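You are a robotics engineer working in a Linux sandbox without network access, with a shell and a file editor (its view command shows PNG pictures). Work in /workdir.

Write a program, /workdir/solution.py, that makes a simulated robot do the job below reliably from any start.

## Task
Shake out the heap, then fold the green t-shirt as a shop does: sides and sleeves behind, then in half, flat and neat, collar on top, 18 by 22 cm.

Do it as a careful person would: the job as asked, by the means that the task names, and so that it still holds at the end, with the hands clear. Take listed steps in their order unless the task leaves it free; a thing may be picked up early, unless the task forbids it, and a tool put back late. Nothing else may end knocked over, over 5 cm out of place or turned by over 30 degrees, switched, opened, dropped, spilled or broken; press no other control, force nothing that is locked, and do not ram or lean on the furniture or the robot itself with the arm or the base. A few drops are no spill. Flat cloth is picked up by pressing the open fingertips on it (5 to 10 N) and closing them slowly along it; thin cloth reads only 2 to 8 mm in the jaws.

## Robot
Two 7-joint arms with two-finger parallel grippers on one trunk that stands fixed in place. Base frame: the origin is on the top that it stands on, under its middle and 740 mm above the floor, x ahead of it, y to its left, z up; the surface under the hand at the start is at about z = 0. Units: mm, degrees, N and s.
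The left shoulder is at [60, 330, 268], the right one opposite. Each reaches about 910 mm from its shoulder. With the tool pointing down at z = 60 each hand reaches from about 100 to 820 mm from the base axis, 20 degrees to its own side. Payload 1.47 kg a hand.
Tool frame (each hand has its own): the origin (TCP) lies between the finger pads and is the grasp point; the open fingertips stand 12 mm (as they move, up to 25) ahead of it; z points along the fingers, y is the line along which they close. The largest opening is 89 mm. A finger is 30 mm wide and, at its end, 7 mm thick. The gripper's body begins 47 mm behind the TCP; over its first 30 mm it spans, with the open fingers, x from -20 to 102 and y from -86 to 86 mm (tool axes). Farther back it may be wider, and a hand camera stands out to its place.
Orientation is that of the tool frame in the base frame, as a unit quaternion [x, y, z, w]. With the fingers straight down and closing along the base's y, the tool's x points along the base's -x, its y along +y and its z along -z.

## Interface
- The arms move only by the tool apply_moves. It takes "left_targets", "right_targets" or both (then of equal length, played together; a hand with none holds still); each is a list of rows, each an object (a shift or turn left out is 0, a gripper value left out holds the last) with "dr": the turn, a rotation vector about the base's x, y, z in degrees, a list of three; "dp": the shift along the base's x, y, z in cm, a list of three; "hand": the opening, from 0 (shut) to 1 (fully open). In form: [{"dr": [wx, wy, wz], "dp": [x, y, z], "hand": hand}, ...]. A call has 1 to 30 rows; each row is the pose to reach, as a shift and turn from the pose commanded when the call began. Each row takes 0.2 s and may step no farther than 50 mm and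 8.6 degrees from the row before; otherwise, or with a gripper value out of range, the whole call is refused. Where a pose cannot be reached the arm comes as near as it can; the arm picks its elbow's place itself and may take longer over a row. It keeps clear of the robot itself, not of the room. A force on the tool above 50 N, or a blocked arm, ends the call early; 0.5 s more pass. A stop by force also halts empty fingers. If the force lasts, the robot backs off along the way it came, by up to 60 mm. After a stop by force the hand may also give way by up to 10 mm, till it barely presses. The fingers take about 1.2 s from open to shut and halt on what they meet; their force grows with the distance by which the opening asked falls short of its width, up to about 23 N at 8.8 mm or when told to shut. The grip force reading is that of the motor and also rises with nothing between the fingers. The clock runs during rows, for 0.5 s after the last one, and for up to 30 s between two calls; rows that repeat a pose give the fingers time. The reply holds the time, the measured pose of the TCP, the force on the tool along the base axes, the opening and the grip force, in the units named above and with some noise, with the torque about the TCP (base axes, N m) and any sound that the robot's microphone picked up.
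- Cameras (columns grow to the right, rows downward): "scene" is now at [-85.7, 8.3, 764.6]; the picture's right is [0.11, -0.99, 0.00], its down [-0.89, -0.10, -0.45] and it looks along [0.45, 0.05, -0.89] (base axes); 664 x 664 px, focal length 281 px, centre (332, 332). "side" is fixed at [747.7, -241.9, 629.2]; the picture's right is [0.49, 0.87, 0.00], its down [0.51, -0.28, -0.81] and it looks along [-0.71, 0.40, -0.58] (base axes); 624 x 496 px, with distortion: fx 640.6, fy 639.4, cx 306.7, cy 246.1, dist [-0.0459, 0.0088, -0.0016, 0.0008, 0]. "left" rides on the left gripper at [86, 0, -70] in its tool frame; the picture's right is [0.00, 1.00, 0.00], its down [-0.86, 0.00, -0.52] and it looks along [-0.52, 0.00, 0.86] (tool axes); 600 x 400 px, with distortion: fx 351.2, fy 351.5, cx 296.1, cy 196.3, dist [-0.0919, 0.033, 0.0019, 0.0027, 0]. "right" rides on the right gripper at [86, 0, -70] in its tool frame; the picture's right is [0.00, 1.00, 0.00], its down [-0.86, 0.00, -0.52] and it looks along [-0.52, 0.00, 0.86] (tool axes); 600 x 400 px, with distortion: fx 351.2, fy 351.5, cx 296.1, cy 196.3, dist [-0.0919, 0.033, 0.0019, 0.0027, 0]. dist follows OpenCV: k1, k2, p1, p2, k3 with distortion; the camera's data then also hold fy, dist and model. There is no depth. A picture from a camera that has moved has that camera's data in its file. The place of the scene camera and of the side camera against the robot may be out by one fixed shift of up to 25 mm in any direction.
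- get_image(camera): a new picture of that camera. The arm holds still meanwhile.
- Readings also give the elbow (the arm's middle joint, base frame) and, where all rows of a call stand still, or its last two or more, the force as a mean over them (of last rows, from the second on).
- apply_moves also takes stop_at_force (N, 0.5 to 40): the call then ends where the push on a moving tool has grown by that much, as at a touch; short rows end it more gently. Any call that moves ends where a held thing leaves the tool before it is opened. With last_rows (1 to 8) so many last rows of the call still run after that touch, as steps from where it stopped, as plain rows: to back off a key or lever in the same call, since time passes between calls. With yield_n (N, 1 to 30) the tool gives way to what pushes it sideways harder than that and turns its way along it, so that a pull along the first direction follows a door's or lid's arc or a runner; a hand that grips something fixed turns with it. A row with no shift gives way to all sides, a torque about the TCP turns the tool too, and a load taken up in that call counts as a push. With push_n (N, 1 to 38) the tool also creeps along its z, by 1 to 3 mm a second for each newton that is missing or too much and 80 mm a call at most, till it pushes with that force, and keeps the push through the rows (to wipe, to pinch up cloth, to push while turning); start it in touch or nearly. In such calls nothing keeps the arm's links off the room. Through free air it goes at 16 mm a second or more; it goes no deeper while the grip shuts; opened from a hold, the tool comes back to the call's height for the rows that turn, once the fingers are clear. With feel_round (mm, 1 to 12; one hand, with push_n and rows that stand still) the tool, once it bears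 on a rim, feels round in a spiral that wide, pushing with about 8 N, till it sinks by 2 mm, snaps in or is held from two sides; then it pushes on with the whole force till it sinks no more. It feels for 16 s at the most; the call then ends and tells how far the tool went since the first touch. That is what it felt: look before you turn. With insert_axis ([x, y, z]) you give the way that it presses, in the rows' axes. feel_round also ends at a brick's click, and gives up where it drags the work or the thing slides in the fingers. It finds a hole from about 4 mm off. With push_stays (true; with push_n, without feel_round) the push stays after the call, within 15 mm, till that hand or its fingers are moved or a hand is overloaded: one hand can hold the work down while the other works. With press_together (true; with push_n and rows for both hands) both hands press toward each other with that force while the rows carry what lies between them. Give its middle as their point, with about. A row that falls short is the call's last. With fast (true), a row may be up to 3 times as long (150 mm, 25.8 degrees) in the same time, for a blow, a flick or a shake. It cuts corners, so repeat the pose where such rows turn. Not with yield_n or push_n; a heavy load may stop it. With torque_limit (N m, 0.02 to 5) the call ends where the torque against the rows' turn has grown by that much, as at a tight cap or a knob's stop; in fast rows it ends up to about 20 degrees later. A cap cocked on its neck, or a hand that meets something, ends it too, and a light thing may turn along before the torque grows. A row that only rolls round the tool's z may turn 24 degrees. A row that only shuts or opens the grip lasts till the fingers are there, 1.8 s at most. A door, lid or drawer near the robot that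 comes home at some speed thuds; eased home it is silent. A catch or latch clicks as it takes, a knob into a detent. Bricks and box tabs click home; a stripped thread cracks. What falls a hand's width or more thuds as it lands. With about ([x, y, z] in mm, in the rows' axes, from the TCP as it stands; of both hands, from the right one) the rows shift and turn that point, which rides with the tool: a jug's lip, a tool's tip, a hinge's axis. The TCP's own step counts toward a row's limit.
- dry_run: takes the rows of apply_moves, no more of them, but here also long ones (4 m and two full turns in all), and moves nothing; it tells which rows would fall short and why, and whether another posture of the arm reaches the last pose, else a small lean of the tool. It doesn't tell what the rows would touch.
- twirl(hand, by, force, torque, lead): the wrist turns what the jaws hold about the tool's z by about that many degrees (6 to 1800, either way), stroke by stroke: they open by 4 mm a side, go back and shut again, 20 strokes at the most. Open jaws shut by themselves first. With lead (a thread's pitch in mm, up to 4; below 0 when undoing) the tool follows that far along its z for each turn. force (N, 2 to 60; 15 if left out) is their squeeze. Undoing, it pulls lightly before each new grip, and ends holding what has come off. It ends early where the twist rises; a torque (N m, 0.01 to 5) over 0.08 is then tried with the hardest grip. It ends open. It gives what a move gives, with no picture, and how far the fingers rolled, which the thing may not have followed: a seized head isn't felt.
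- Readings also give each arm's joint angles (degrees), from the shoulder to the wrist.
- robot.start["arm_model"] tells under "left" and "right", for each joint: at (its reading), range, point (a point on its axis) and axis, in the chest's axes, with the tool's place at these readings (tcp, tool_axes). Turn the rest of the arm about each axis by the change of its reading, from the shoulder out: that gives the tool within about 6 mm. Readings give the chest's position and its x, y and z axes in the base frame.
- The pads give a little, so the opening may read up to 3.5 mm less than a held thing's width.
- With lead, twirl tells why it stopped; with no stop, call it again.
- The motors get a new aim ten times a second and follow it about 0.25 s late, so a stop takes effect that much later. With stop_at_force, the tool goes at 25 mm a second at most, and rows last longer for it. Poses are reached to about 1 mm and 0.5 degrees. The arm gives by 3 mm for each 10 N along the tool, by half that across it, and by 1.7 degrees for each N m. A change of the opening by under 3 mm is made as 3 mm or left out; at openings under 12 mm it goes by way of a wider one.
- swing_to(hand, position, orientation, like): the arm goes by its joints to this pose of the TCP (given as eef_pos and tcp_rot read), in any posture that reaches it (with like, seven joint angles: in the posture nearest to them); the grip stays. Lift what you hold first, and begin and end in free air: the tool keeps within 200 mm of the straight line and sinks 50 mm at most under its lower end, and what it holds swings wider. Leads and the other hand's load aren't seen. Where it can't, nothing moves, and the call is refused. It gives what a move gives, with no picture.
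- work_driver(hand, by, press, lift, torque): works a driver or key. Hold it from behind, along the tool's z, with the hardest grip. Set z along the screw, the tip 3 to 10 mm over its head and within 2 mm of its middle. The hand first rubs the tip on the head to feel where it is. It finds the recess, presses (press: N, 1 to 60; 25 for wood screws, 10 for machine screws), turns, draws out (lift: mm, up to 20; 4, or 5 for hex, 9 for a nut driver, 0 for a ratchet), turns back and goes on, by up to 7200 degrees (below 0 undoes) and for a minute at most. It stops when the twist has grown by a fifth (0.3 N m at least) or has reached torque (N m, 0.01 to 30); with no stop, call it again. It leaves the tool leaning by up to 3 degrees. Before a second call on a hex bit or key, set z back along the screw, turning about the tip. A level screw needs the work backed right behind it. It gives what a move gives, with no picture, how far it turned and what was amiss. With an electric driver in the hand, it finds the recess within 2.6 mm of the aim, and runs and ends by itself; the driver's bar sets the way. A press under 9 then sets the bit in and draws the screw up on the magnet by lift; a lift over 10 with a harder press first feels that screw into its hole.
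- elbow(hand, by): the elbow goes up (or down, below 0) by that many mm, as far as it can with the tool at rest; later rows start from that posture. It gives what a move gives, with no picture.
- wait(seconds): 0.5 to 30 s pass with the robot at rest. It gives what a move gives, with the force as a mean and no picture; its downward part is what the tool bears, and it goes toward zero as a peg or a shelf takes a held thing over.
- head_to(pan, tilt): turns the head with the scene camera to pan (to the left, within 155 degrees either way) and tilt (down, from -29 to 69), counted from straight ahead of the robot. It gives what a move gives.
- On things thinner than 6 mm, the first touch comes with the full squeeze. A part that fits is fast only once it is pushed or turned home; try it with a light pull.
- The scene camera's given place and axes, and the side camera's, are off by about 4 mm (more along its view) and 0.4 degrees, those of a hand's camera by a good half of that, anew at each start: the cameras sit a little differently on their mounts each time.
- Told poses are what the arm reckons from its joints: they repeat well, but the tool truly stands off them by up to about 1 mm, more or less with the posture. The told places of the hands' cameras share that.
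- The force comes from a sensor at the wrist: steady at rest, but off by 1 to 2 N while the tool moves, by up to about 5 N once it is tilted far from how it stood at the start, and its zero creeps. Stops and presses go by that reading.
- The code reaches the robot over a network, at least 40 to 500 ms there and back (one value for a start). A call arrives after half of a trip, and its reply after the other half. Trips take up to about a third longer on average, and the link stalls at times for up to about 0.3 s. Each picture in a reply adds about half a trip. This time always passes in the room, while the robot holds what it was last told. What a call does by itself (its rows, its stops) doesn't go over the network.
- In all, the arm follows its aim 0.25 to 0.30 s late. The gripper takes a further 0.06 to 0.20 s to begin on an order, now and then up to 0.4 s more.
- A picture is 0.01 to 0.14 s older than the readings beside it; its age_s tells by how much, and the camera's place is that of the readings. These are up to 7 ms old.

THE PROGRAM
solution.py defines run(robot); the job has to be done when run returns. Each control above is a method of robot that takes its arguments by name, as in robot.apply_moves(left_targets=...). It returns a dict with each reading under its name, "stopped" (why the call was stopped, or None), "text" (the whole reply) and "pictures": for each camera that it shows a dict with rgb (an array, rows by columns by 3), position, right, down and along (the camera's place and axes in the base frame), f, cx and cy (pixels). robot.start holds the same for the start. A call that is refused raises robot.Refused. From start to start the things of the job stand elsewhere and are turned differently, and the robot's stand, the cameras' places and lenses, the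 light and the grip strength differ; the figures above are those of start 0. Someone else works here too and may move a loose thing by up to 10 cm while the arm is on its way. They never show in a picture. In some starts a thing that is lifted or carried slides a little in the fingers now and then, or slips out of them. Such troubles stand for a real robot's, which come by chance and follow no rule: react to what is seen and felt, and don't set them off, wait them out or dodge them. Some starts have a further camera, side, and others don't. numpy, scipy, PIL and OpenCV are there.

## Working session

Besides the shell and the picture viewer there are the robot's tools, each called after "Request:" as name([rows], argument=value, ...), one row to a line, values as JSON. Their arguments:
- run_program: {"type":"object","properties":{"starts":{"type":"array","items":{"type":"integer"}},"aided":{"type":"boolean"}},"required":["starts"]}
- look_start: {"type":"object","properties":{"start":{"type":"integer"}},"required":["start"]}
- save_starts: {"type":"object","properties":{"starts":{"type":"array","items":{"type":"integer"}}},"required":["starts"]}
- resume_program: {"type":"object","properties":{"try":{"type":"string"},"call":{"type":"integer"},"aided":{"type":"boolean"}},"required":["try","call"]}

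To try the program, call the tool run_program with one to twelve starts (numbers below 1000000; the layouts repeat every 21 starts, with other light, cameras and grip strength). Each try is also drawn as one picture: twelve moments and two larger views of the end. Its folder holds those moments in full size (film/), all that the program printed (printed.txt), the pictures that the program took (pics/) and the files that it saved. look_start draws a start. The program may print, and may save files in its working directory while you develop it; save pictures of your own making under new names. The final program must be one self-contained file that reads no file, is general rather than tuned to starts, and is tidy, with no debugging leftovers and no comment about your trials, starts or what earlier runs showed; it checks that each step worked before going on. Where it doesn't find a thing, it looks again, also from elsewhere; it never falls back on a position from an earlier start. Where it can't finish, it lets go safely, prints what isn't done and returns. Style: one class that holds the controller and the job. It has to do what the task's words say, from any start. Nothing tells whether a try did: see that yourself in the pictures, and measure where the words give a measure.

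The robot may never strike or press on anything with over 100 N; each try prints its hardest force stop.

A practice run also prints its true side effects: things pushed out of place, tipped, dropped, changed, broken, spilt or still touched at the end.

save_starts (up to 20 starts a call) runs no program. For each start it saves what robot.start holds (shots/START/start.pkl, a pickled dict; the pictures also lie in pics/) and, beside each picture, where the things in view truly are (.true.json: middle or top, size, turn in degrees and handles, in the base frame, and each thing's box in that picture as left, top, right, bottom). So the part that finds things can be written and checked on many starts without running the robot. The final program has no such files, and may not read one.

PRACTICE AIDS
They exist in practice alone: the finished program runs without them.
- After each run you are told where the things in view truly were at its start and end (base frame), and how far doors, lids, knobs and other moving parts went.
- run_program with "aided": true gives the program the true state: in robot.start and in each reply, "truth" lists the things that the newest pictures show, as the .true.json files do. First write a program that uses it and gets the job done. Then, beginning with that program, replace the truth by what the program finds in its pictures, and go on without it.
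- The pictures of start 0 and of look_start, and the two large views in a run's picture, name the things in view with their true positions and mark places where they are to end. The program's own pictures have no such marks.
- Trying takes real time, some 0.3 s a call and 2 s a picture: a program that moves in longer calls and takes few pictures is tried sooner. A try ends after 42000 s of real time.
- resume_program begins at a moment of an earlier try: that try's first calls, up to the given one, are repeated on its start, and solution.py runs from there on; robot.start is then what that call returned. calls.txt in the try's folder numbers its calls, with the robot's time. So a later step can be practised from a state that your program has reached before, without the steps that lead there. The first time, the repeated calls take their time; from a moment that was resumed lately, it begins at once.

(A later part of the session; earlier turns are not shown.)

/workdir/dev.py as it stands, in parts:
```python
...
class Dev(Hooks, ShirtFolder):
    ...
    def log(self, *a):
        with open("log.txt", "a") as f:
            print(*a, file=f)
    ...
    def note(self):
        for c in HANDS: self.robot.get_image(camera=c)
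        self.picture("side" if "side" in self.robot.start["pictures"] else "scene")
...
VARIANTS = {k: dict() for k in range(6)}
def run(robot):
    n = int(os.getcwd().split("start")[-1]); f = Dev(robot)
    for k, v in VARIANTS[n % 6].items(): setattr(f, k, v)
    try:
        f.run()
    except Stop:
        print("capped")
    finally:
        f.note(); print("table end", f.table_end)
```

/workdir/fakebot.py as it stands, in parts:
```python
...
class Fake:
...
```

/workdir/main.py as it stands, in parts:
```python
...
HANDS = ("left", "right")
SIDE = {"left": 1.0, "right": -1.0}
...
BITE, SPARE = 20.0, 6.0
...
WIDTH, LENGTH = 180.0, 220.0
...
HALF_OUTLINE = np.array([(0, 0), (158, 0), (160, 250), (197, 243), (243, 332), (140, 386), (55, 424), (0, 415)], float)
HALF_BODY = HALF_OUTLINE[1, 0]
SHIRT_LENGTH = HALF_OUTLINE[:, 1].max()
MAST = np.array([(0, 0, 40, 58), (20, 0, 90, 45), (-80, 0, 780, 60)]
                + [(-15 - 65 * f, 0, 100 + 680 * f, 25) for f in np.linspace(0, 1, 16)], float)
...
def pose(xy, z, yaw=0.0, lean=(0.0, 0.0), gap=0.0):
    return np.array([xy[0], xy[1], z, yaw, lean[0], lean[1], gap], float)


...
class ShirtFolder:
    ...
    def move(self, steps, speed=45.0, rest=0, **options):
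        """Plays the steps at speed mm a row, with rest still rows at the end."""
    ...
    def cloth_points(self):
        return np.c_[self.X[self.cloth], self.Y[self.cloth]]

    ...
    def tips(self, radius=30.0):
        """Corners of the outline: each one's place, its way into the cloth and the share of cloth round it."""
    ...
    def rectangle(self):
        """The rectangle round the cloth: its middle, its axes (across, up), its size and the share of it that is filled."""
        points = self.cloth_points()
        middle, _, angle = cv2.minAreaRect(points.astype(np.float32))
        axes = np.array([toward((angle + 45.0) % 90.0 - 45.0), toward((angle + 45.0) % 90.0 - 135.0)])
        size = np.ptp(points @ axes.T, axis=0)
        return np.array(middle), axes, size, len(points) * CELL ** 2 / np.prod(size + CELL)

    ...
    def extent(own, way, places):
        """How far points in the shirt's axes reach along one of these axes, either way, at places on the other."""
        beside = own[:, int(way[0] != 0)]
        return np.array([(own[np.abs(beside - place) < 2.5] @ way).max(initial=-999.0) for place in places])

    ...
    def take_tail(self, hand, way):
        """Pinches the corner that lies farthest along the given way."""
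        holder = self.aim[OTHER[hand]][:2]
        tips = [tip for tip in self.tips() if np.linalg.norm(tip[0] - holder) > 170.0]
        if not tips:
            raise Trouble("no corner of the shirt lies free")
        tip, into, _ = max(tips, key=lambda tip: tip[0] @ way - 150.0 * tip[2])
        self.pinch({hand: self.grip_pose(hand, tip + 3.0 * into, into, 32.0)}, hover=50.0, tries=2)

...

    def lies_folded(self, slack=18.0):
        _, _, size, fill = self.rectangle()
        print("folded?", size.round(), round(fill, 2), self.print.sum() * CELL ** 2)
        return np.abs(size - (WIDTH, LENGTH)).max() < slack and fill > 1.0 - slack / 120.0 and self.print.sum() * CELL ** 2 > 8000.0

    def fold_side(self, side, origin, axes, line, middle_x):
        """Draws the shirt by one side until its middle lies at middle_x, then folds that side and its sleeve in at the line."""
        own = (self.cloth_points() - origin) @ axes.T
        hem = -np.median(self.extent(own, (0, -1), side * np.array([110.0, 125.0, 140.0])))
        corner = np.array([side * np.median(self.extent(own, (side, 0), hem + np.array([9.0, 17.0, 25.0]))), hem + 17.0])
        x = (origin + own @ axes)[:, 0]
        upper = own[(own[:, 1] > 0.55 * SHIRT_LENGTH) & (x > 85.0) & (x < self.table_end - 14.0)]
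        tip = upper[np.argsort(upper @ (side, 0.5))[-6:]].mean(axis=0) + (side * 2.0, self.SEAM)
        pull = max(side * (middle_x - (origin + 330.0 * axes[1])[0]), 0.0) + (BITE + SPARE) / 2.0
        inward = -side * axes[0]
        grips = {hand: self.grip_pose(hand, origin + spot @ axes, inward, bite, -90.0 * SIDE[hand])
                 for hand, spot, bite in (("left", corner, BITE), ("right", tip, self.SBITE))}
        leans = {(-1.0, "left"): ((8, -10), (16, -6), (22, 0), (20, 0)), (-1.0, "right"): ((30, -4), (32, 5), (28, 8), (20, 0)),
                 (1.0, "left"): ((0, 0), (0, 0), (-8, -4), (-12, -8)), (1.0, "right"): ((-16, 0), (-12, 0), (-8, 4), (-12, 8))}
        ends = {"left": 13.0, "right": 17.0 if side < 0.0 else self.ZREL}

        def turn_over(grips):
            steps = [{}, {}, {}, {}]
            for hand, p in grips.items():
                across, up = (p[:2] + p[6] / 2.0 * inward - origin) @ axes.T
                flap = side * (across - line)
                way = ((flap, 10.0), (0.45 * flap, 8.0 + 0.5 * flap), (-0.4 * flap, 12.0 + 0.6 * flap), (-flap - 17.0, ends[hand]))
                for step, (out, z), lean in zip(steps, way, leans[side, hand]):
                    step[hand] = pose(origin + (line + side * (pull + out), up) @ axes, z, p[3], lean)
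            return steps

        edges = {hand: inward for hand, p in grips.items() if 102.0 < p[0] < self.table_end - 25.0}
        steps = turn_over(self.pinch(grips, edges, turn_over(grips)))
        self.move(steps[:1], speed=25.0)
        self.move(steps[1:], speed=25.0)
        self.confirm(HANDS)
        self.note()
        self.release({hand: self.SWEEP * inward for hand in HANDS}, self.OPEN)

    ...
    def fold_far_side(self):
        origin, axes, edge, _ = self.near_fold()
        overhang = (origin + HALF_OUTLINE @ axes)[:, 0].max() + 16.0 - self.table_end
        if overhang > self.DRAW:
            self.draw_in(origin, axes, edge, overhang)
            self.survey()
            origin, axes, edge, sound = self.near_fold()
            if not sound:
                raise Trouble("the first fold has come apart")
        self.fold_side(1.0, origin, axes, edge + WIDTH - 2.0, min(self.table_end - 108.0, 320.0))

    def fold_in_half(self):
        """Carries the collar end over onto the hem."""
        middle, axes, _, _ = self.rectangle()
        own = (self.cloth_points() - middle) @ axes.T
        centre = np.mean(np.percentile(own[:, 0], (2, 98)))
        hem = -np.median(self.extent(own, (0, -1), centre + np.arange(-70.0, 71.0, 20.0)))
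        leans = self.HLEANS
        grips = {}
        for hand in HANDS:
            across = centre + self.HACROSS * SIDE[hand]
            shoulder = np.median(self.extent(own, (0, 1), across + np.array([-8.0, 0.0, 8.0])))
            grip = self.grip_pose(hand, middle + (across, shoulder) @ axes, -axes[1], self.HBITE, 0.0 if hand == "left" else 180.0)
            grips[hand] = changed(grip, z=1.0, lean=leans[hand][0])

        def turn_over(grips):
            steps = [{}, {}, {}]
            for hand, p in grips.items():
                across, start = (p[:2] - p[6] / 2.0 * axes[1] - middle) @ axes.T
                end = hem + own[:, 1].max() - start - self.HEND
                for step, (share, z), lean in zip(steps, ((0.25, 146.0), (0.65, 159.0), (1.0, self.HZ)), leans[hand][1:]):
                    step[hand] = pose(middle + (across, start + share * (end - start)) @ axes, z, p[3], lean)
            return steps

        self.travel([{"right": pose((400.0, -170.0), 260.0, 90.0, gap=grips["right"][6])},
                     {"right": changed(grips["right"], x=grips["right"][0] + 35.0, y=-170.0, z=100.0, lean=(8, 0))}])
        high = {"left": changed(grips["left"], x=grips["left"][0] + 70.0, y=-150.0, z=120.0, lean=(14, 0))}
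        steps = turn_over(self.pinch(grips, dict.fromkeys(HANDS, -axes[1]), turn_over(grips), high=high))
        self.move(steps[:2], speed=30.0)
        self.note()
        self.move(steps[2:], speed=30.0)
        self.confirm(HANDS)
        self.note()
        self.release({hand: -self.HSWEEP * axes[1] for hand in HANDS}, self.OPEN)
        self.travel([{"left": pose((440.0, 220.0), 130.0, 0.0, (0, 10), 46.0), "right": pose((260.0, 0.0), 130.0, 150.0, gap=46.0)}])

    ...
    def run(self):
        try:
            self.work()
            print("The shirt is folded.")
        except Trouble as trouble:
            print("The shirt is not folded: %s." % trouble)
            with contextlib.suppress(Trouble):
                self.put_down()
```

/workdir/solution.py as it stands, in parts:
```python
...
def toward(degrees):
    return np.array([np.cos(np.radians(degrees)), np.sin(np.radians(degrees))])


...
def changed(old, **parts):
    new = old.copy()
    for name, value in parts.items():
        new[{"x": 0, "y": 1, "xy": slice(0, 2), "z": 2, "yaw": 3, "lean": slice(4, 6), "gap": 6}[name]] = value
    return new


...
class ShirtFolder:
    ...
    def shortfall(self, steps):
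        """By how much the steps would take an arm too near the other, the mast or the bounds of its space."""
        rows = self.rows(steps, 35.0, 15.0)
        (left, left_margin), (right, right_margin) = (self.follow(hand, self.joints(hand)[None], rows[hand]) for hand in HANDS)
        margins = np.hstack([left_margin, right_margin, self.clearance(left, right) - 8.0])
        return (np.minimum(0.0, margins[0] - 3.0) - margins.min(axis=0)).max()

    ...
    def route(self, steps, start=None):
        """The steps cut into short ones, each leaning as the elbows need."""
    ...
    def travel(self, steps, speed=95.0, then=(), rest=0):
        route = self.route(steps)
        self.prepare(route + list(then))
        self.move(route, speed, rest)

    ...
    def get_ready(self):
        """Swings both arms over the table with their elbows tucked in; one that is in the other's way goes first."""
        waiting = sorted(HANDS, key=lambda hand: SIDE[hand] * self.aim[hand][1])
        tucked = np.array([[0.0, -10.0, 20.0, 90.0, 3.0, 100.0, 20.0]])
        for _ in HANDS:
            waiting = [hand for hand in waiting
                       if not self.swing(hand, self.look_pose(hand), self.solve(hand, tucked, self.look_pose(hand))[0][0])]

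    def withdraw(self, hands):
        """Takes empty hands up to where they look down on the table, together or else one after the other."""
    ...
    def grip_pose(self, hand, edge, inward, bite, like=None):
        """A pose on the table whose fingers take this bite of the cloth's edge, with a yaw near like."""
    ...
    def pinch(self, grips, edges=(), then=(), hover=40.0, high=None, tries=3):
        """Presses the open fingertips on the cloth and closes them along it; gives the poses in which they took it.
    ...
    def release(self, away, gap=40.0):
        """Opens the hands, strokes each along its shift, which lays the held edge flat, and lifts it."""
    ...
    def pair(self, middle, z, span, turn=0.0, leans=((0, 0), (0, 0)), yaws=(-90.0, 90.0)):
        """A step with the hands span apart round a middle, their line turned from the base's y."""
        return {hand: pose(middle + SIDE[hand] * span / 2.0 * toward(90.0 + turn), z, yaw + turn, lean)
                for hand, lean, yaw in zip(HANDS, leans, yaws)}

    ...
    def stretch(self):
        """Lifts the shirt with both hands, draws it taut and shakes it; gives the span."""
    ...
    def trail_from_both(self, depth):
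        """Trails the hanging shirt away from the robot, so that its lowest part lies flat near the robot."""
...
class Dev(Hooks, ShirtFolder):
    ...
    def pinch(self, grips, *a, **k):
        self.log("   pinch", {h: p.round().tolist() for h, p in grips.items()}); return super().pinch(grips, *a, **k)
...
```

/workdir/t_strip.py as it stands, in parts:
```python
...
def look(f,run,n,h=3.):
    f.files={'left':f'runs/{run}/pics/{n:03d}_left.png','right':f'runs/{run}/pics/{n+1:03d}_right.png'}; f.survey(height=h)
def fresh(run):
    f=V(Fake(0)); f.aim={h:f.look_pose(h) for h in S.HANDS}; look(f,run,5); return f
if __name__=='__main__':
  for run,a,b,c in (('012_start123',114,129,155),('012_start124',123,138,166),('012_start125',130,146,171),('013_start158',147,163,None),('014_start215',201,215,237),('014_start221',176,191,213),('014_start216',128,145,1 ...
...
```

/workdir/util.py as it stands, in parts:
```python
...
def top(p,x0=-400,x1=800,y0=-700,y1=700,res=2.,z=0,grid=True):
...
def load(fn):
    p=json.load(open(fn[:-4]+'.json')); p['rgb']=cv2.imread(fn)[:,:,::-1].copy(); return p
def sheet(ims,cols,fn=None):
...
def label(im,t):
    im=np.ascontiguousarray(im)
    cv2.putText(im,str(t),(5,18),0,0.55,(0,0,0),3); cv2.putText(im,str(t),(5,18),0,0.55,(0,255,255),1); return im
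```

View /workdir/v/a.png

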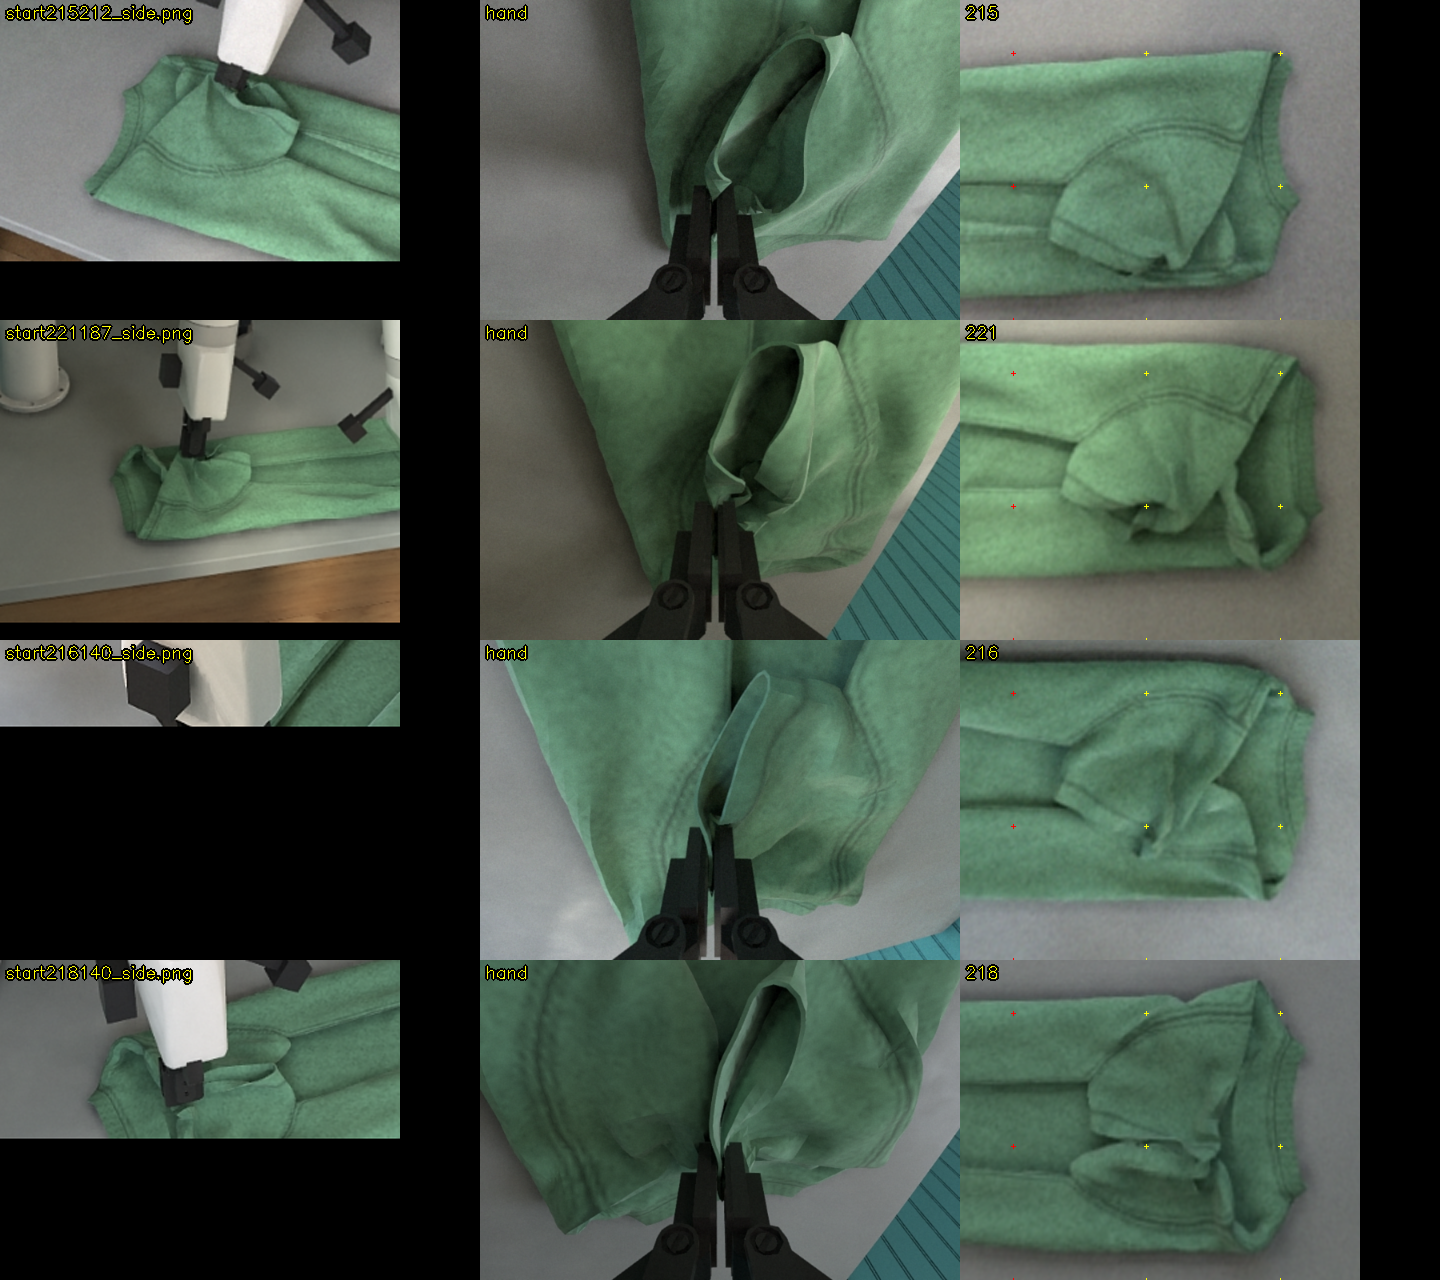

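```bash
cd /workdir && cat > hmap.py <<'EOF'
import sys
from util import *
from scipy import ndimage
def hmap(l,r,x0=190,x1=460,y0=-20,y1=270,res=1.5):
    L,R=load(l),load(r); zs=np.arange(0,60,1.5); cost=[]
    def norm(p,z):
        g=np.log(top(p,x0,x1,y0,y1,res,z,False).astype(np.float32).mean(2)+10); g=cv2.GaussianBlur(g,(0,0),.8); return g-cv2.GaussianBlur(g,(0,0),6)
    for z in zs:
        a,b=norm(L,z),norm(R,z); B=lambda v:cv2.GaussianBlur(v,(0,0),5)
        cost.append(1-B(a*b)/np.sqrt(B(a*a)*B(b*b)+1e-9))
    cost=np.array(cost,np.float32); tot=np.zeros_like(cost); pen=np.minimum(.03*np.abs(zs[:,None]-zs[None])/1.5,1.2).astype(np.float32)
    for ax in (1,2):
        for d in (1,-1):
            c=np.moveaxis(cost,ax,0)[::d]; o=np.empty_like(c); o[0]=c[0]
            for i in range(1,len(c)):
                m=(o[i-1][None]+pen[:,:,None]).min(1); o[i]=c[i]*.3+m-m.min(0)
            tot+=np.moveaxis(o[::d],0,ax)
    H=zs[tot.argmin(0)]; im=top(L,x0,x1,y0,y1,res,18,False)
    return H,im
if __name__=='__main__':
    ims=[]
    for a in sys.argv[1:]:
        run,n=a.split(':'); n=int(n); H,im=hmap(f'runs/{run}/pics/{n:03d}_left.png',f'runs/{run}/pics/{n+1:03d}_right.png')
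        c=cv2.applyColorMap((H*255/50).clip(0,255).astype(np.uint8),cv2.COLORMAP_JET); c=cv2.resize(c,None,fx=2,fy=2); im=cv2.resize(im,None,fx=2,fy=2)
        for i in range(15,H.shape[0],20):
            for j in range(10,H.shape[1],20): cv2.putText(c,'%d'%H[i,j],(2*j-8,2*i+4),0,.38,(255,255,255) if H[i,j]<12 else (0,0,0),1)
        ims.append(np.vstack([label(im,a[4:]),c]))
    sheet(ims,4,'v/a.png')
EOF
python hmap.py 014_start215:237 014_start215:247 014_start221:223 012_start124:188
```

```text
(no output)
```

View /workdir/v/a.png

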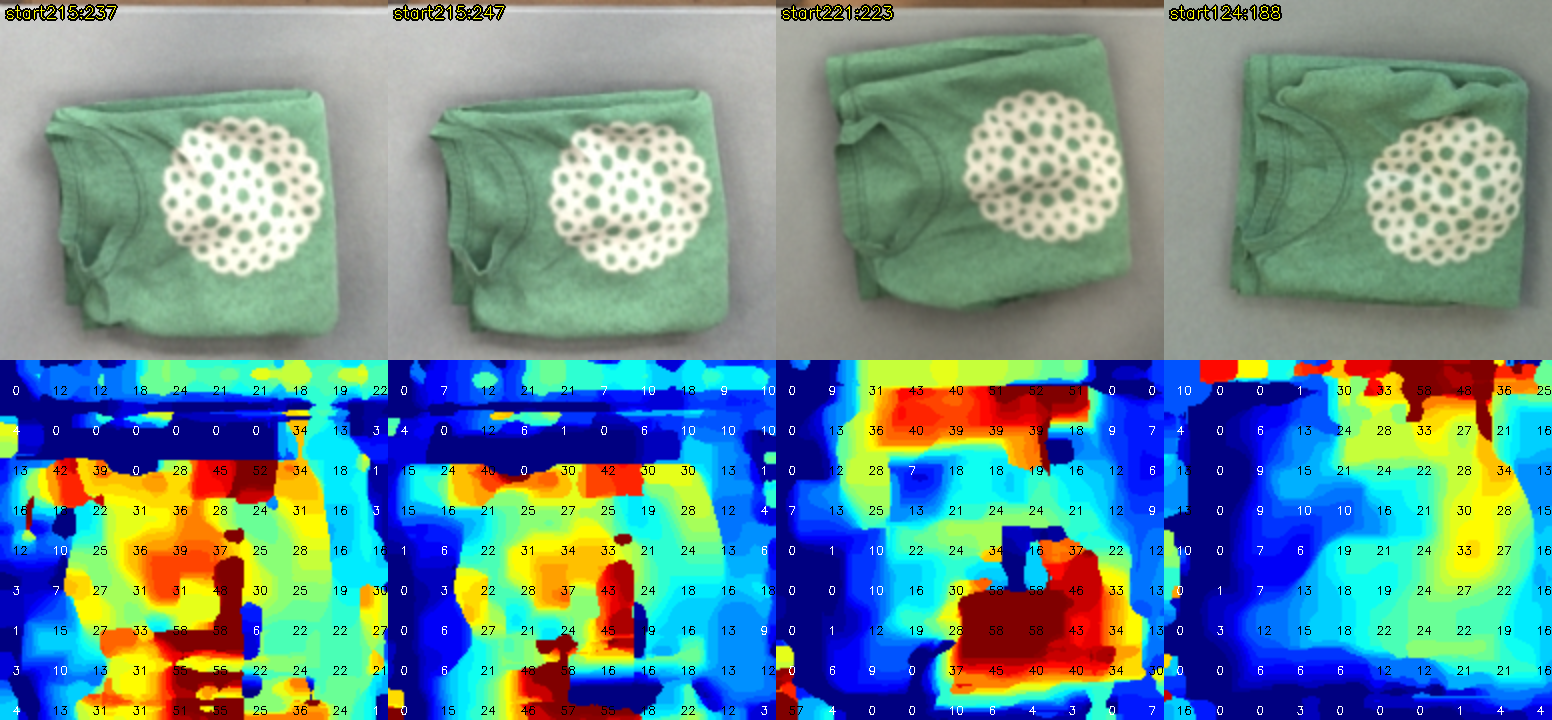

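```bash
cd /workdir && cat > t_tail.py <<'EOF'
import numpy as np,sys,copy
import solution as S
from fakebot import Fake
hy=float(sys.argv[1])
r=Fake(0); f=S.ShirtFolder(r); f.table_end=457.; f.get_ready()
f.travel([f.pair(np.array([385.,0]),490.,2*hy,yaws=(-40,40))]); f.pinching=set(S.HANDS); f.trail_from_both(250.); f.release({'right':(10,-10)}); f.withdraw(['right'])
snap=(dict(r.q),dict(r.cmd),dict(r.w),{h:p.copy() for h,p in f.aim.items()},f.state)
for x in (160,200,240):
  for d in (-45,0,45):
    row=''
    for y in (60,100,130,160,190):
        r.q,r.cmd,r.w=dict(snap[0]),dict(snap[1]),dict(snap[2]); f.aim={h:p.copy() for h,p in snap[3].items()}; f.state=snap[4]; f.pinching={'left'}; r.span=400
        g=f.grip_pose('right',np.array([x,y],float),S.toward(d),32.)
        sf=f.shortfall(f.route([{'right':S.changed(g,z=160.,x=max(g[0],.5*g[0]+170))},{'right':g}]))
        st='ok'
        try:
            st='pinch'; f.pinch({'right':g},hover=50.); st='stretch'; f.stretch(); st='ok'
        except S.Trouble: pass
        row+='%8s(%3d)'%(st,sf)
    print(hy,x,d,row,flush=True)
EOF
(timeout 500 python t_tail.py 177 > v/mc1.txt 2>&1 & timeout 500 python t_tail.py 120 > v/mc2.txt 2>&1; wait); cat v/mc1.txt v/mc2.txt
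```

```text
177.0 160 -45       ok(-35)      ok(-36)      ok(-21)      ok( -2)   pinch( 15)
177.0 160 0       ok(-35)      ok(-34)      ok(-28)      ok(-11)      ok(  8)
177.0 160 45       ok(-35)      ok(-31)      ok(-29)      ok( -9)      ok( 13)
177.0 200 -45       ok(-35)      ok(-32)      ok(-10)   pinch(  9)   pinch( 26)
177.0 200 0       ok(-35)      ok(-35)      ok(-16)      ok(  1)   pinch( 19)
177.0 200 45       ok(-35)      ok(-31)      ok(-28)      ok(  0)   pinch( 26)
177.0 240 -45       ok(-27)      ok(-18)      ok( -1)   pinch( 17)   pinch( 35)
177.0 240 0       ok(-35)      ok(-24)      ok( -3)   pinch( 12)   pinch( 29)
177.0 240 45       ok(-35)      ok(-32)      ok(-23)      ok(  5)   pinch( 34)
120.0 160 -45       ok(-35)      ok( -7)   pinch( 11)   pinch( 27)   pinch( 42)
120.0 160 0       ok(-34)      ok(-13)      ok(  2)   pinch( 14)   pinch( 26)
120.0 160 45       ok(-34)      ok(-31)      ok( -9)      ok( 12)   pinch( 30)
120.0 200 -45       ok(-25)      ok(  2)   pinch( 22)   pinch( 41)   pinch( 56)
120.0 200 0       ok(-25)      ok(  0)   pinch( 13)   pinch( 28)   pinch( 42)
120.0 200 45       ok(-34)      ok(-26)      ok(  1)      ok( 26)   pinch( 46)
120.0 240 -45       ok(-10)   pinch( 11)   pinch( 31)   pinch( 50)   pinch( 63)
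120.0 240 0       ok(-15)      ok( 10)   pinch( 28)   pinch( 40)   pinch( 54)
120.0 240 45       ok(-30)      ok(-17)      ok(  8)   pinch( 36)   pinch( 60)
```

```bash
cd /workdir && cp main.py main_014.py && cp dev.py dev_014.py && python - <<'EOF'
s=open('main.py').read()
def rep(a,b,n=1):
    global s
    assert s.count(a)==n,(s.count(a),a)
    s=s.replace(a,b)
import re
# tail on the free hand's side
rep('''        tips = [tip for tip in self.tips() if np.linalg.norm(tip[0] - holder) > 170.0]
''','''        tips = [tip for tip in self.tips() if np.linalg.norm(tip[0] - holder) > 170.0 and SIDE[hand] * (tip[0] - holder)[1] > 35.0]
''')
rep('"""Pinches the corner that lies farthest along the given way."""','"""Pinches the corner on this hand\'s side of the other hand that lies farthest along the given way."""')
# hooks
rep('(side * 2.0, self.SEAM)','(side * 2.0, -6.0)')
rep('("right", tip, self.SBITE)','("right", tip, BITE + 4.0)')
rep('else self.ZREL}','else 30.0}')
rep('self.release({hand: self.SWEEP * inward for hand in HANDS}, self.OPEN)','self.release(dict.fromkeys(HANDS, 30.0 * inward), 28.0)')
rep('overhang > self.DRAW','overhang > 12.0')
s=s.replace('        self.note()\n','')
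s=re.sub(r'        print\("(flat|one side|strip|folded)\?".*\n','',s)
# slack in a pleated far sleeve
rep('''        ends = {"left": 13.0, "right": 17.0 if side < 0.0 else 30.0}
''','''        ends = {"left": 13.0, "right": 17.0 if side < 0.0 else 30.0}
        pleated = {"left": 0.0, "right": 0.0 if side < 0.0 else np.clip(HALF_SPAN - 11.0 - tip[0], 0.0, 35.0)}
''')
rep('flap = side * (across - line)','flap = side * (across - line) + pleated[hand]')
rep('''HALF_BODY = HALF_OUTLINE[1, 0]
SHIRT_LENGTH = HALF_OUTLINE[:, 1].max()
''','''HALF_BODY = HALF_OUTLINE[1, 0]
HALF_SPAN, SHIRT_LENGTH = HALF_OUTLINE.max(axis=0)
''')
rep('''        """Draws the shirt by one side until its middle lies at middle_x, then folds that side and its sleeve in at the line."""
''','''        """Draws the shirt by one side until its middle lies at middle_x, then folds that side and its sleeve in at the line.

        A far sleeve that looks short lies in a pleat, which the draw takes out.
        """
''')
rep('''        steps = turn_over(self.pinch(grips, edges, turn_over(grips)))
        self.move(steps[:1], speed=25.0)''','''        steps = turn_over(self.pinch(grips, edges, turn_over(grips)))
        self.move(steps[:1], speed=25.0)''')
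# half fold
a=s.index('    def fold_in_half(self):'); b=s.index('        self.travel([{"right": pose((400.0, -170.0), 260.0')
s=s[:a]+'''    def fold_in_half(self):
        """Carries the collar end over onto the hem."""
        middle, axes, _, _ = self.rectangle()
        own = (self.cloth_points() - middle) @ axes.T
        chest, waist = (np.median(self.extent(own, (1, 0), ups) - self.extent(own, (-1, 0), ups)) / 2.0
                        for ups in (np.arange(90.0, 171.0, 20.0), np.arange(-190.0, -109.0, 20.0)))
        hem = -np.median(self.extent(own, (0, -1), waist + np.arange(-70.0, 71.0, 20.0)))
        leans = {"left": ((8, -5), (17, -5), (15, 5), (13, 25)), "right": ((4, -5), (12, 0), (5, 2), (-8, 12))}
        grips = {}
        for hand in HANDS:
            across = chest + 65.0 * SIDE[hand]
            shoulder = np.median(self.extent(own, (0, 1), across + np.array([-8.0, 0.0, 8.0])))
            grip = self.grip_pose(hand, middle + (across, shoulder) @ axes, -axes[1], BITE + 9.0, 0.0 if hand == "left" else 180.0)
            grips[hand] = changed(grip, z=1.0, lean=leans[hand][0])

        def turn_over(grips):
            steps = [{}, {}, {}]
            for hand, p in grips.items():
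                start = (p[:2] - p[6] / 2.0 * axes[1] - middle) @ axes.T
                end = np.array([start[0] + waist - chest, hem + own[:, 1].max() - start[1] - 18.0])
                for step, (share, z), lean in zip(steps, ((0.25, 146.0), (0.65, 159.0), (1.0, 22.0)), leans[hand][1:]):
                    step[hand] = pose(middle + (start + share * (end - start)) @ axes, z, p[3], lean)
            return steps

'''+s[b:]
rep('self.release({hand: -self.HSWEEP * axes[1] for hand in HANDS}, self.OPEN)','self.release(dict.fromkeys(HANDS, -45.0 * axes[1]), 28.0)')
# packet size
rep('''    def lies_folded(self, slack=18.0):
        _, _, size, fill = self.rectangle()
        return np.abs(size - (WIDTH, LENGTH)).max() < slack and''','''    def packet_size(self):
        """The packet's width and length; the cameras look from beyond it, so its thick near side hides a strip of table."""
        return self.rectangle()[2] - (10.0, 0.0)

    def lies_folded(self, slack=18.0):
        fill = self.rectangle()[3]
        return np.abs(self.packet_size() - (WIDTH, LENGTH)).max() < slack and''')
rep('print("The shirt is folded.")','print("The shirt is folded: %.0f by %.0f mm." % tuple(self.packet_size()))')
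s+='''

def run(robot):
    ShirtFolder(robot).run()
'''
open('main.py','w').write(s)
EOF
cp main.py solution.py; sed -n '/# -* folding/,$p' solution.py; awk '{ if (length($0)>140) print NR, length($0) }' solution.py
```

```text
    # ------------------------------------------------------------ folding

    def lies_flat(self):
        origin, axes, misfit = self.locate(-HALF_BODY)
        sleeve = -((self.cloth_points() - origin) @ axes[0]).min() - HALF_BODY
        return misfit < 7.5 and abs(axes[0, 1]) < 0.25 and sleeve > 25.0 and self.print.sum() * CELL ** 2 < 2000.0

    def near_fold(self):
        """The origin and axes of the shirt with one side folded in, where that fold lies and whether it is sound."""
        origin, axes, misfit = self.locate(-WIDTH / 2.0)
        points, ups = self.cloth_points(), np.arange(90.0, 321.0, 10.0)
        edges = -self.extent((points - origin) @ axes.T, (-1, 0), ups)
        slope, edge = stats.theilslopes(edges, ups - ups.mean())[:2]
        turned = np.array([unit((1.0, -slope)), unit((slope, 1.0))]) @ axes
        origin = origin + ups.mean() * (axes[1] - turned[1])
        beyond = edge - ((points - origin) @ turned[0]).min()
        return origin, turned, edge, misfit < 7.5 and abs(edge + WIDTH / 2.0) < 16.0 and abs(slope) < 0.08 and beyond < 22.0

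    def lies_half_folded(self):
        return self.near_fold()[3]

    def lies_as_strip(self):
        _, _, size, fill = self.rectangle()
        return abs(size[0] - WIDTH) < 20.0 and abs(size[1] - SHIRT_LENGTH - 8.0) < 25.0 and fill > 0.83

    def packet_size(self):
        """The packet's width and length; the cameras look from beyond it, so its thick near side hides a strip of table."""
        return self.rectangle()[2] - (10.0, 0.0)

    def lies_folded(self, slack=18.0):
        fill = self.rectangle()[3]
        return np.abs(self.packet_size() - (WIDTH, LENGTH)).max() < slack and fill > 1.0 - slack / 120.0 and self.print.sum() * CELL ** 2 > 8000.0

    def fold_side(self, side, origin, axes, line, middle_x):
        """Draws the shirt by one side until its middle lies at middle_x, then folds that side and its sleeve in at the line.

        A far sleeve that looks short lies in a pleat, which the draw takes out.
        """
        own = (self.cloth_points() - origin) @ axes.T
        hem = -np.median(self.extent(own, (0, -1), side * np.array([110.0, 125.0, 140.0])))
        corner = np.array([side * np.median(self.extent(own, (side, 0), hem + np.array([9.0, 17.0, 25.0]))), hem + 17.0])
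        x = (origin + own @ axes)[:, 0]
        upper = own[(own[:, 1] > 0.55 * SHIRT_LENGTH) & (x > 85.0) & (x < self.table_end - 14.0)]
        tip = upper[np.argsort(upper @ (side, 0.5))[-6:]].mean(axis=0) + (side * 2.0, -6.0)
        pull = max(side * (middle_x - (origin + 330.0 * axes[1])[0]), 0.0) + (BITE + SPARE) / 2.0
        inward = -side * axes[0]
        grips = {hand: self.grip_pose(hand, origin + spot @ axes, inward, bite, -90.0 * SIDE[hand])
                 for hand, spot, bite in (("left", corner, BITE), ("right", tip, BITE + 4.0))}
        leans = {(-1.0, "left"): ((8, -10), (16, -6), (22, 0), (20, 0)), (-1.0, "right"): ((30, -4), (32, 5), (28, 8), (20, 0)),
                 (1.0, "left"): ((0, 0), (0, 0), (-8, -4), (-12, -8)), (1.0, "right"): ((-16, 0), (-12, 0), (-8, 4), (-12, 8))}
        ends = {"left": 13.0, "right": 17.0 if side < 0.0 else 30.0}
        pleated = {"left": 0.0, "right": 0.0 if side < 0.0 else np.clip(HALF_SPAN - 11.0 - tip[0], 0.0, 35.0)}

        def turn_over(grips):
            steps = [{}, {}, {}, {}]
            for hand, p in grips.items():
                across, up = (p[:2] + p[6] / 2.0 * inward - origin) @ axes.T
                flap = side * (across - line) + pleated[hand]
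                way = ((flap, 10.0), (0.45 * flap, 8.0 + 0.5 * flap), (-0.4 * flap, 12.0 + 0.6 * flap), (-flap - 17.0, ends[hand]))
                for step, (out, z), lean in zip(steps, way, leans[side, hand]):
                    step[hand] = pose(origin + (line + side * (pull + out), up) @ axes, z, p[3], lean)
            return steps

        edges = {hand: inward for hand, p in grips.items() if 102.0 < p[0] < self.table_end - 25.0}
        steps = turn_over(self.pinch(grips, edges, turn_over(grips)))
        self.move(steps[:1], speed=25.0)
        self.move(steps[1:], speed=25.0)
        self.confirm(HANDS)
        self.release(dict.fromkeys(HANDS, 30.0 * inward), 28.0)

    def fold_near_side(self):
        origin, axes, _ = self.locate(-HALF_BODY)
        self.fold_side(-1.0, origin, axes, -WIDTH / 2.0, 300.0)

    def draw_in(self, origin, axes, edge, distance):
        """Draws the shirt toward the robot by its folded edge."""
        grips = {hand: self.grip_pose(hand, origin + (edge, up) @ axes, axes[0], BITE, -90.0 * SIDE[hand])
                 for hand, up in (("left", 45.0), ("right", 340.0))}
        distance = min(distance, min(p[0] for p in grips.values()) - 80.0)
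        drawn = {hand: changed(p, xy=p[:2] - (distance, 0.0), z=9.0, lean=(10.0, -12.0 * SIDE[hand]), gap=0.0) for hand, p in grips.items()}
        self.pinch(grips, dict.fromkeys(HANDS, axes[0]), [drawn])
        self.move([drawn], speed=25.0)
        self.confirm(HANDS)
        self.release(dict.fromkeys(HANDS, (0.0, 0.0)), 30.0)

    def fold_far_side(self):
        origin, axes, edge, _ = self.near_fold()
        overhang = (origin + HALF_OUTLINE @ axes)[:, 0].max() + 16.0 - self.table_end
        if overhang > 12.0:
            self.draw_in(origin, axes, edge, overhang)
            self.survey()
            origin, axes, edge, sound = self.near_fold()
            if not sound:
                raise Trouble("the first fold has come apart")
        self.fold_side(1.0, origin, axes, edge + WIDTH - 2.0, min(self.table_end - 108.0, 320.0))

    def fold_in_half(self):
        """Carries the collar end over onto the hem."""
        middle, axes, _, _ = self.rectangle()
        own = (self.cloth_points() - middle) @ axes.T
        chest, waist = (np.median(self.extent(own, (1, 0), ups) - self.extent(own, (-1, 0), ups)) / 2.0
                        for ups in (np.arange(90.0, 171.0, 20.0), np.arange(-190.0, -109.0, 20.0)))
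        hem = -np.median(self.extent(own, (0, -1), waist + np.arange(-70.0, 71.0, 20.0)))
        leans = {"left": ((8, -5), (17, -5), (15, 5), (13, 25)), "right": ((4, -5), (12, 0), (5, 2), (-8, 12))}
        grips = {}
        for hand in HANDS:
            across = chest + 65.0 * SIDE[hand]
            shoulder = np.median(self.extent(own, (0, 1), across + np.array([-8.0, 0.0, 8.0])))
            grip = self.grip_pose(hand, middle + (across, shoulder) @ axes, -axes[1], BITE + 9.0, 0.0 if hand == "left" else 180.0)
            grips[hand] = changed(grip, z=1.0, lean=leans[hand][0])

        def turn_over(grips):
            steps = [{}, {}, {}]
            for hand, p in grips.items():
                start = (p[:2] - p[6] / 2.0 * axes[1] - middle) @ axes.T
                end = np.array([start[0] + waist - chest, hem + own[:, 1].max() - start[1] - 18.0])
                for step, (share, z), lean in zip(steps, ((0.25, 146.0), (0.65, 159.0), (1.0, 22.0)), leans[hand][1:]):
                    step[hand] = pose(middle + (start + share * (end - start)) @ axes, z, p[3], lean)
            return steps

        self.travel([{"right": pose((400.0, -170.0), 260.0, 90.0, gap=grips["right"][6])},
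                     {"right": changed(grips["right"], x=grips["right"][0] + 35.0, y=-170.0, z=100.0, lean=(8, 0))}])
        high = {"left": changed(grips["left"], x=grips["left"][0] + 70.0, y=-150.0, z=120.0, lean=(14, 0))}
        steps = turn_over(self.pinch(grips, dict.fromkeys(HANDS, -axes[1]), turn_over(grips), high=high))
        self.move(steps[:2], speed=30.0)
        self.move(steps[2:], speed=30.0)
        self.confirm(HANDS)
        self.release(dict.fromkeys(HANDS, -45.0 * axes[1]), 28.0)
        self.travel([{"left": pose((440.0, 220.0), 130.0, 0.0, (0, 10), 46.0), "right": pose((260.0, 0.0), 130.0, 150.0, gap=46.0)}])

    def pat(self):
        """Pats the packet flat along its fold, across its middle and along its collar end."""
        middle, axes, size, _ = self.rectangle()
        steps, end = [], size[1] / 2.0 - 22.0
        for spot in ((56.0, end), (0.0, end), (-56.0, end), (-35.0, 10.0), (35.0, 10.0), (55.0, -end), (-55.0, -end)):
            over = pose(middle + spot @ axes, 70.0, gap=30.0)
            steps += [{"right": changed(over, z=z)} for z in (70.0, 35.0, 10.0, 10.0, 70.0)]
        self.travel([{"left": pose((450.0, 300.0), 470.0), "right": changed(steps[0]["right"], y=-80.0, z=180.0)}, steps[0]], then=steps[1:])
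        self.travel(steps[1:], speed=45.0)

    # ------------------------------------------------------------ the job

    def work(self):
        """Goes through the stages and looks at the result of each.

        A stage that has changed nothing is tried once more; where the shirt has come to lie wrongly, all begins anew.
        """
        stages = (("shaking out", self.open_up, self.find_hem, 3.0),
                  ("laying flat", self.lay_out, self.lies_flat, 3.0),
                  ("folding the near side", self.fold_near_side, self.lies_half_folded, 3.0),
                  ("folding the far side", self.fold_far_side, self.lies_as_strip, 10.0),
                  ("folding in half", self.fold_in_half, lambda: self.lies_folded(26.0), 12.0),
                  ("patting flat", self.pat, self.lies_folded, 12.0))
        self.get_ready()
        self.survey()
        done, repeated = 0, False
        while done < len(stages):
            name, act, worked, height = stages[done]
            try:
                act()
                self.survey(height=height)
            except Trouble as trouble:
                print("Trouble in %s: %s." % (name, trouble))
                self.put_down(gather=not done)
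                self.get_ready()
                self.survey(height=height)
            if worked():
                done, repeated = done + 1, False
            elif done and not repeated and stages[done - 1][2]():
                repeated = True
            elif self.state["time_s"] < PATIENCE_S:
                print("%s did not work; beginning anew." % name.capitalize())
                done, repeated = 0, False
            else:
                raise Trouble("%s did not work, and there is no time to begin anew" % name)

    def run(self):
        try:
            self.work()
            print("The shirt is folded: %.0f by %.0f mm." % tuple(self.packet_size()))
        except Trouble as trouble:
            print("The shirt is not folded: %s." % trouble)
            with contextlib.suppress(Trouble):
                self.put_down()


def run(robot):
    ShirtFolder(robot).run()
224 144
275 141
368 147
388 148
534 145
669 142
742 142
745 151
785 146
891 141
```

```bash
cd /workdir && ls && wc -l solution.py && diff main.py solution.py && echo same && cat t_mc.py
```

```text
__pycache__
cl.py
close.py
core.py
dev.py
dev_012.py
dev_013.py
dev_014.py
exp2.py
exp3.py
exp_base.py
fakebot.py
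hmap.py
kin.py
lg.py
main.py
main_008.py
main_009.py
main_012.py
main_013.py
main_014.py
mc1.txt
mc2.txt
opt.py
pics
pin.py
runs
seq.py
shots
show.py
solution.py
solution_009.py
stages.py
stages2.py
start0
t_cal.py
t_chk.py
t_col.py
t_dbg.py
t_dbg2.py
t_dbg3.py
t_e.py
t_exit.py
t_fake.py
t_fake2.py
t_fold.py
t_hem.py
t_hem2.py
t_hem3.py
t_hem4.py
t_hem5.py
t_hem6.py
t_lay.py
t_lays.py
t_leaf.py
t_lean.py
t_mc.py
t_out.py
t_plan.py
t_plan2.py
t_pol.py
t_pol2.py
t_pr.py
t_room.py
t_size.py
t_sl.py
t_strip.py
t_tail.py
t_trans.py
t_vis.py
unf.py
util.py
v
941 solution.py
same
import sys,traceback,collections,time
import numpy as np, cv2
import solution as S
from fakebot import Fake
WHOLE=np.vstack([S.HALF_OUTLINE,S.HALF_OUTLINE[-2:0:-1]*(-1,1)])
class Fail(Exception): pass
class T(getattr(S,'Hooks',object).__class__('H',(getattr(S,'Hooks',object),),{}),S.ShirtFolder):
    def edge_error(s,*a): return s.rng.uniform(-5,5)
    def note(s): pass
    def poly(s,P):
        m=np.zeros(s.X.shape,np.uint8); c=((np.array(P)-(s.X[0,0],s.Y[0,0]))/S.CELL)[:,::-1]; cv2.fillPoly(m,[np.round(c).astype(np.int32)],1); s.cloth=m>0; s.seen=(s.X<s.table_end)&(s.X>50); s.cloth&=s.seen; s.print=s.cloth&(s.folded)
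    def survey(s,hands=S.HANDS,height=3):
        s.withdraw(hands); s.robot.t+=.5*len(hands)
        if s.shape is not None: s.poly(s.shape)
    def pick_up(s):
        s.picks+=1
        if s.picks>1: s.why=s.why or 'restart'; raise Fail()
        r=s.rng; c=np.array([r.uniform(230,s.table_end-130),r.uniform(-110,110)]); a=np.arange(14)*360/14+r.uniform(0,360)
        s.poly([c+(80 if k%2 else r.uniform(90,135))*S.toward(t) for k,t in enumerate(a)]); return super().pick_up()
    def trail_from_one(s,h):
        super().trail_from_one(h); r=s.rng; g=S.SIDE[h]; tip=np.array([320+r.uniform(-50,50),g*(-150+r.uniform(-40,100))]); d=90*g+r.uniform(-50,50)
        s.shape=[tip,tip+90*S.toward(d-40),s.aim[h][:2],tip+90*S.toward(d+40)][::1]
    def hanging(s):
        s.robot.t+=.5
        return s.rng.uniform(200,400),s.rng.choice([0,9000])
    def stretch(s):
        s.robot.span=s.rng.uniform(290,460); return super().stretch()
    def trail_from_both(s,d):
        super().trail_from_both(d); r=s.rng; s.loops-=1
        if s.loops==0:
            c=np.array([205+r.uniform(-25,40),r.uniform(-40,40)]); t=r.uniform(-18.5,18.5); u=S.toward(t); v=S.toward(t+90)
            s.shape=[c+157*v,c+157*v+200*u,c-157*v+200*u,c-157*v]
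        else:
            tip=np.array([195+r.uniform(-30,50),r.uniform(-190,190)]); d=r.uniform(-35,35)
            s.shape=[tip,tip+120*S.toward(d-45),s.aim['right'][:2]*.8+tip*.2,s.aim['left'][:2]*.8+tip*.2,tip+120*S.toward(d+45)]
    def release(s,away,*a):
        s.last=dict(s.aim); return super().release(away,*a)
    def lay_out(s):
        super().lay_out(); r=s.rng; t=r.uniform(-4,4); s.A=np.array([S.toward(t),S.toward(t-90)]); s.O=np.array([(s.last['left'][0]+s.last['right'][0])/2+r.uniform(-10,10),200+r.uniform(-14,14)])
        W=WHOLE.copy()
        if r.random()<.4: W[:,0]=np.maximum(W[:,0],-200)
        s.shape=s.O+W@s.A
    def fold_side(s,side,origin,axes,line,mx):
        super().fold_side(side,origin,axes,line,mx)
        s.O=s.O+((s.last['left'][:2]-s.O)@s.A[0]-(side*(180-138)-side*(12+4*side)))*s.A[0]
        s.W=WHOLE.copy(); s.W[:,0]=np.clip(s.W[:,0],-90,90 if side>0 else 999); s.shape=s.O+s.W@s.A
    def draw_in(s,origin,axes,edge,d):
        super().draw_in(origin,axes,edge,d); s.O=s.O-(d+12,0); s.shape=s.O+s.W@s.A
    def fold_in_half(s):
        super().fold_in_half(); s.shape=s.O+np.array([(-90,0),(90,0),(90,220),(-90,220)])@s.A; s.folded=True
    def put_down(s,**k):
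        tb=sys.exc_info()[2]
        if tb: s.where=[f.name for f in traceback.extract_tb(tb)][1:-1]; s.why=str(sys.exc_info()[1]); s.at={h:p.round().astype(int).tolist() for h,p in s.aim.items()}
        super().put_down(**k)
    def get_ready(s):
        s.readies+=1; super().get_ready()
def trial(seed,verbose=False,**hooks):
    rng=np.random.default_rng(seed); r=Fake(seed%21); f=T(r); f.rng=rng; f.table_end=float(rng.choice([452,458,500,505])); f.loops=int(rng.integers(1,4)); f.folded=False; f.picks=f.readies=0
    f.shape=[(250,-50),(350,-50),(350,50),(250,50)]; f.why=f.where=f.at=None
    if hasattr(S,'VARIANTS'):
        for k,v in S.VARIANTS[seed%len(S.VARIANTS)].items(): setattr(f,k,v)
    import io,contextlib
    o=io.StringIO()
    try:
        with contextlib.redirect_stdout(o): f.run()
    except S.Trouble as e:
        print(seed,'UNCAUGHT',e,[x.name for x in traceback.extract_tb(sys.exc_info()[2])][2:-1])
    except Fail: pass
    print(seed,f.table_end,'t %.0f calls %d'%(r.t,r.calls),{k:round(float(v)) for k,v in r.worst.items()},'ready',f.readies,*( (f.why,f.where,f.at) if f.why else ('ok',)),flush=True)
    if verbose or f.why=='restart': print(o.getvalue())
if __name__=='__main__':
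    for k in range(int(sys.argv[1]),int(sys.argv[2])): trial(k,len(sys.argv)>3)
```

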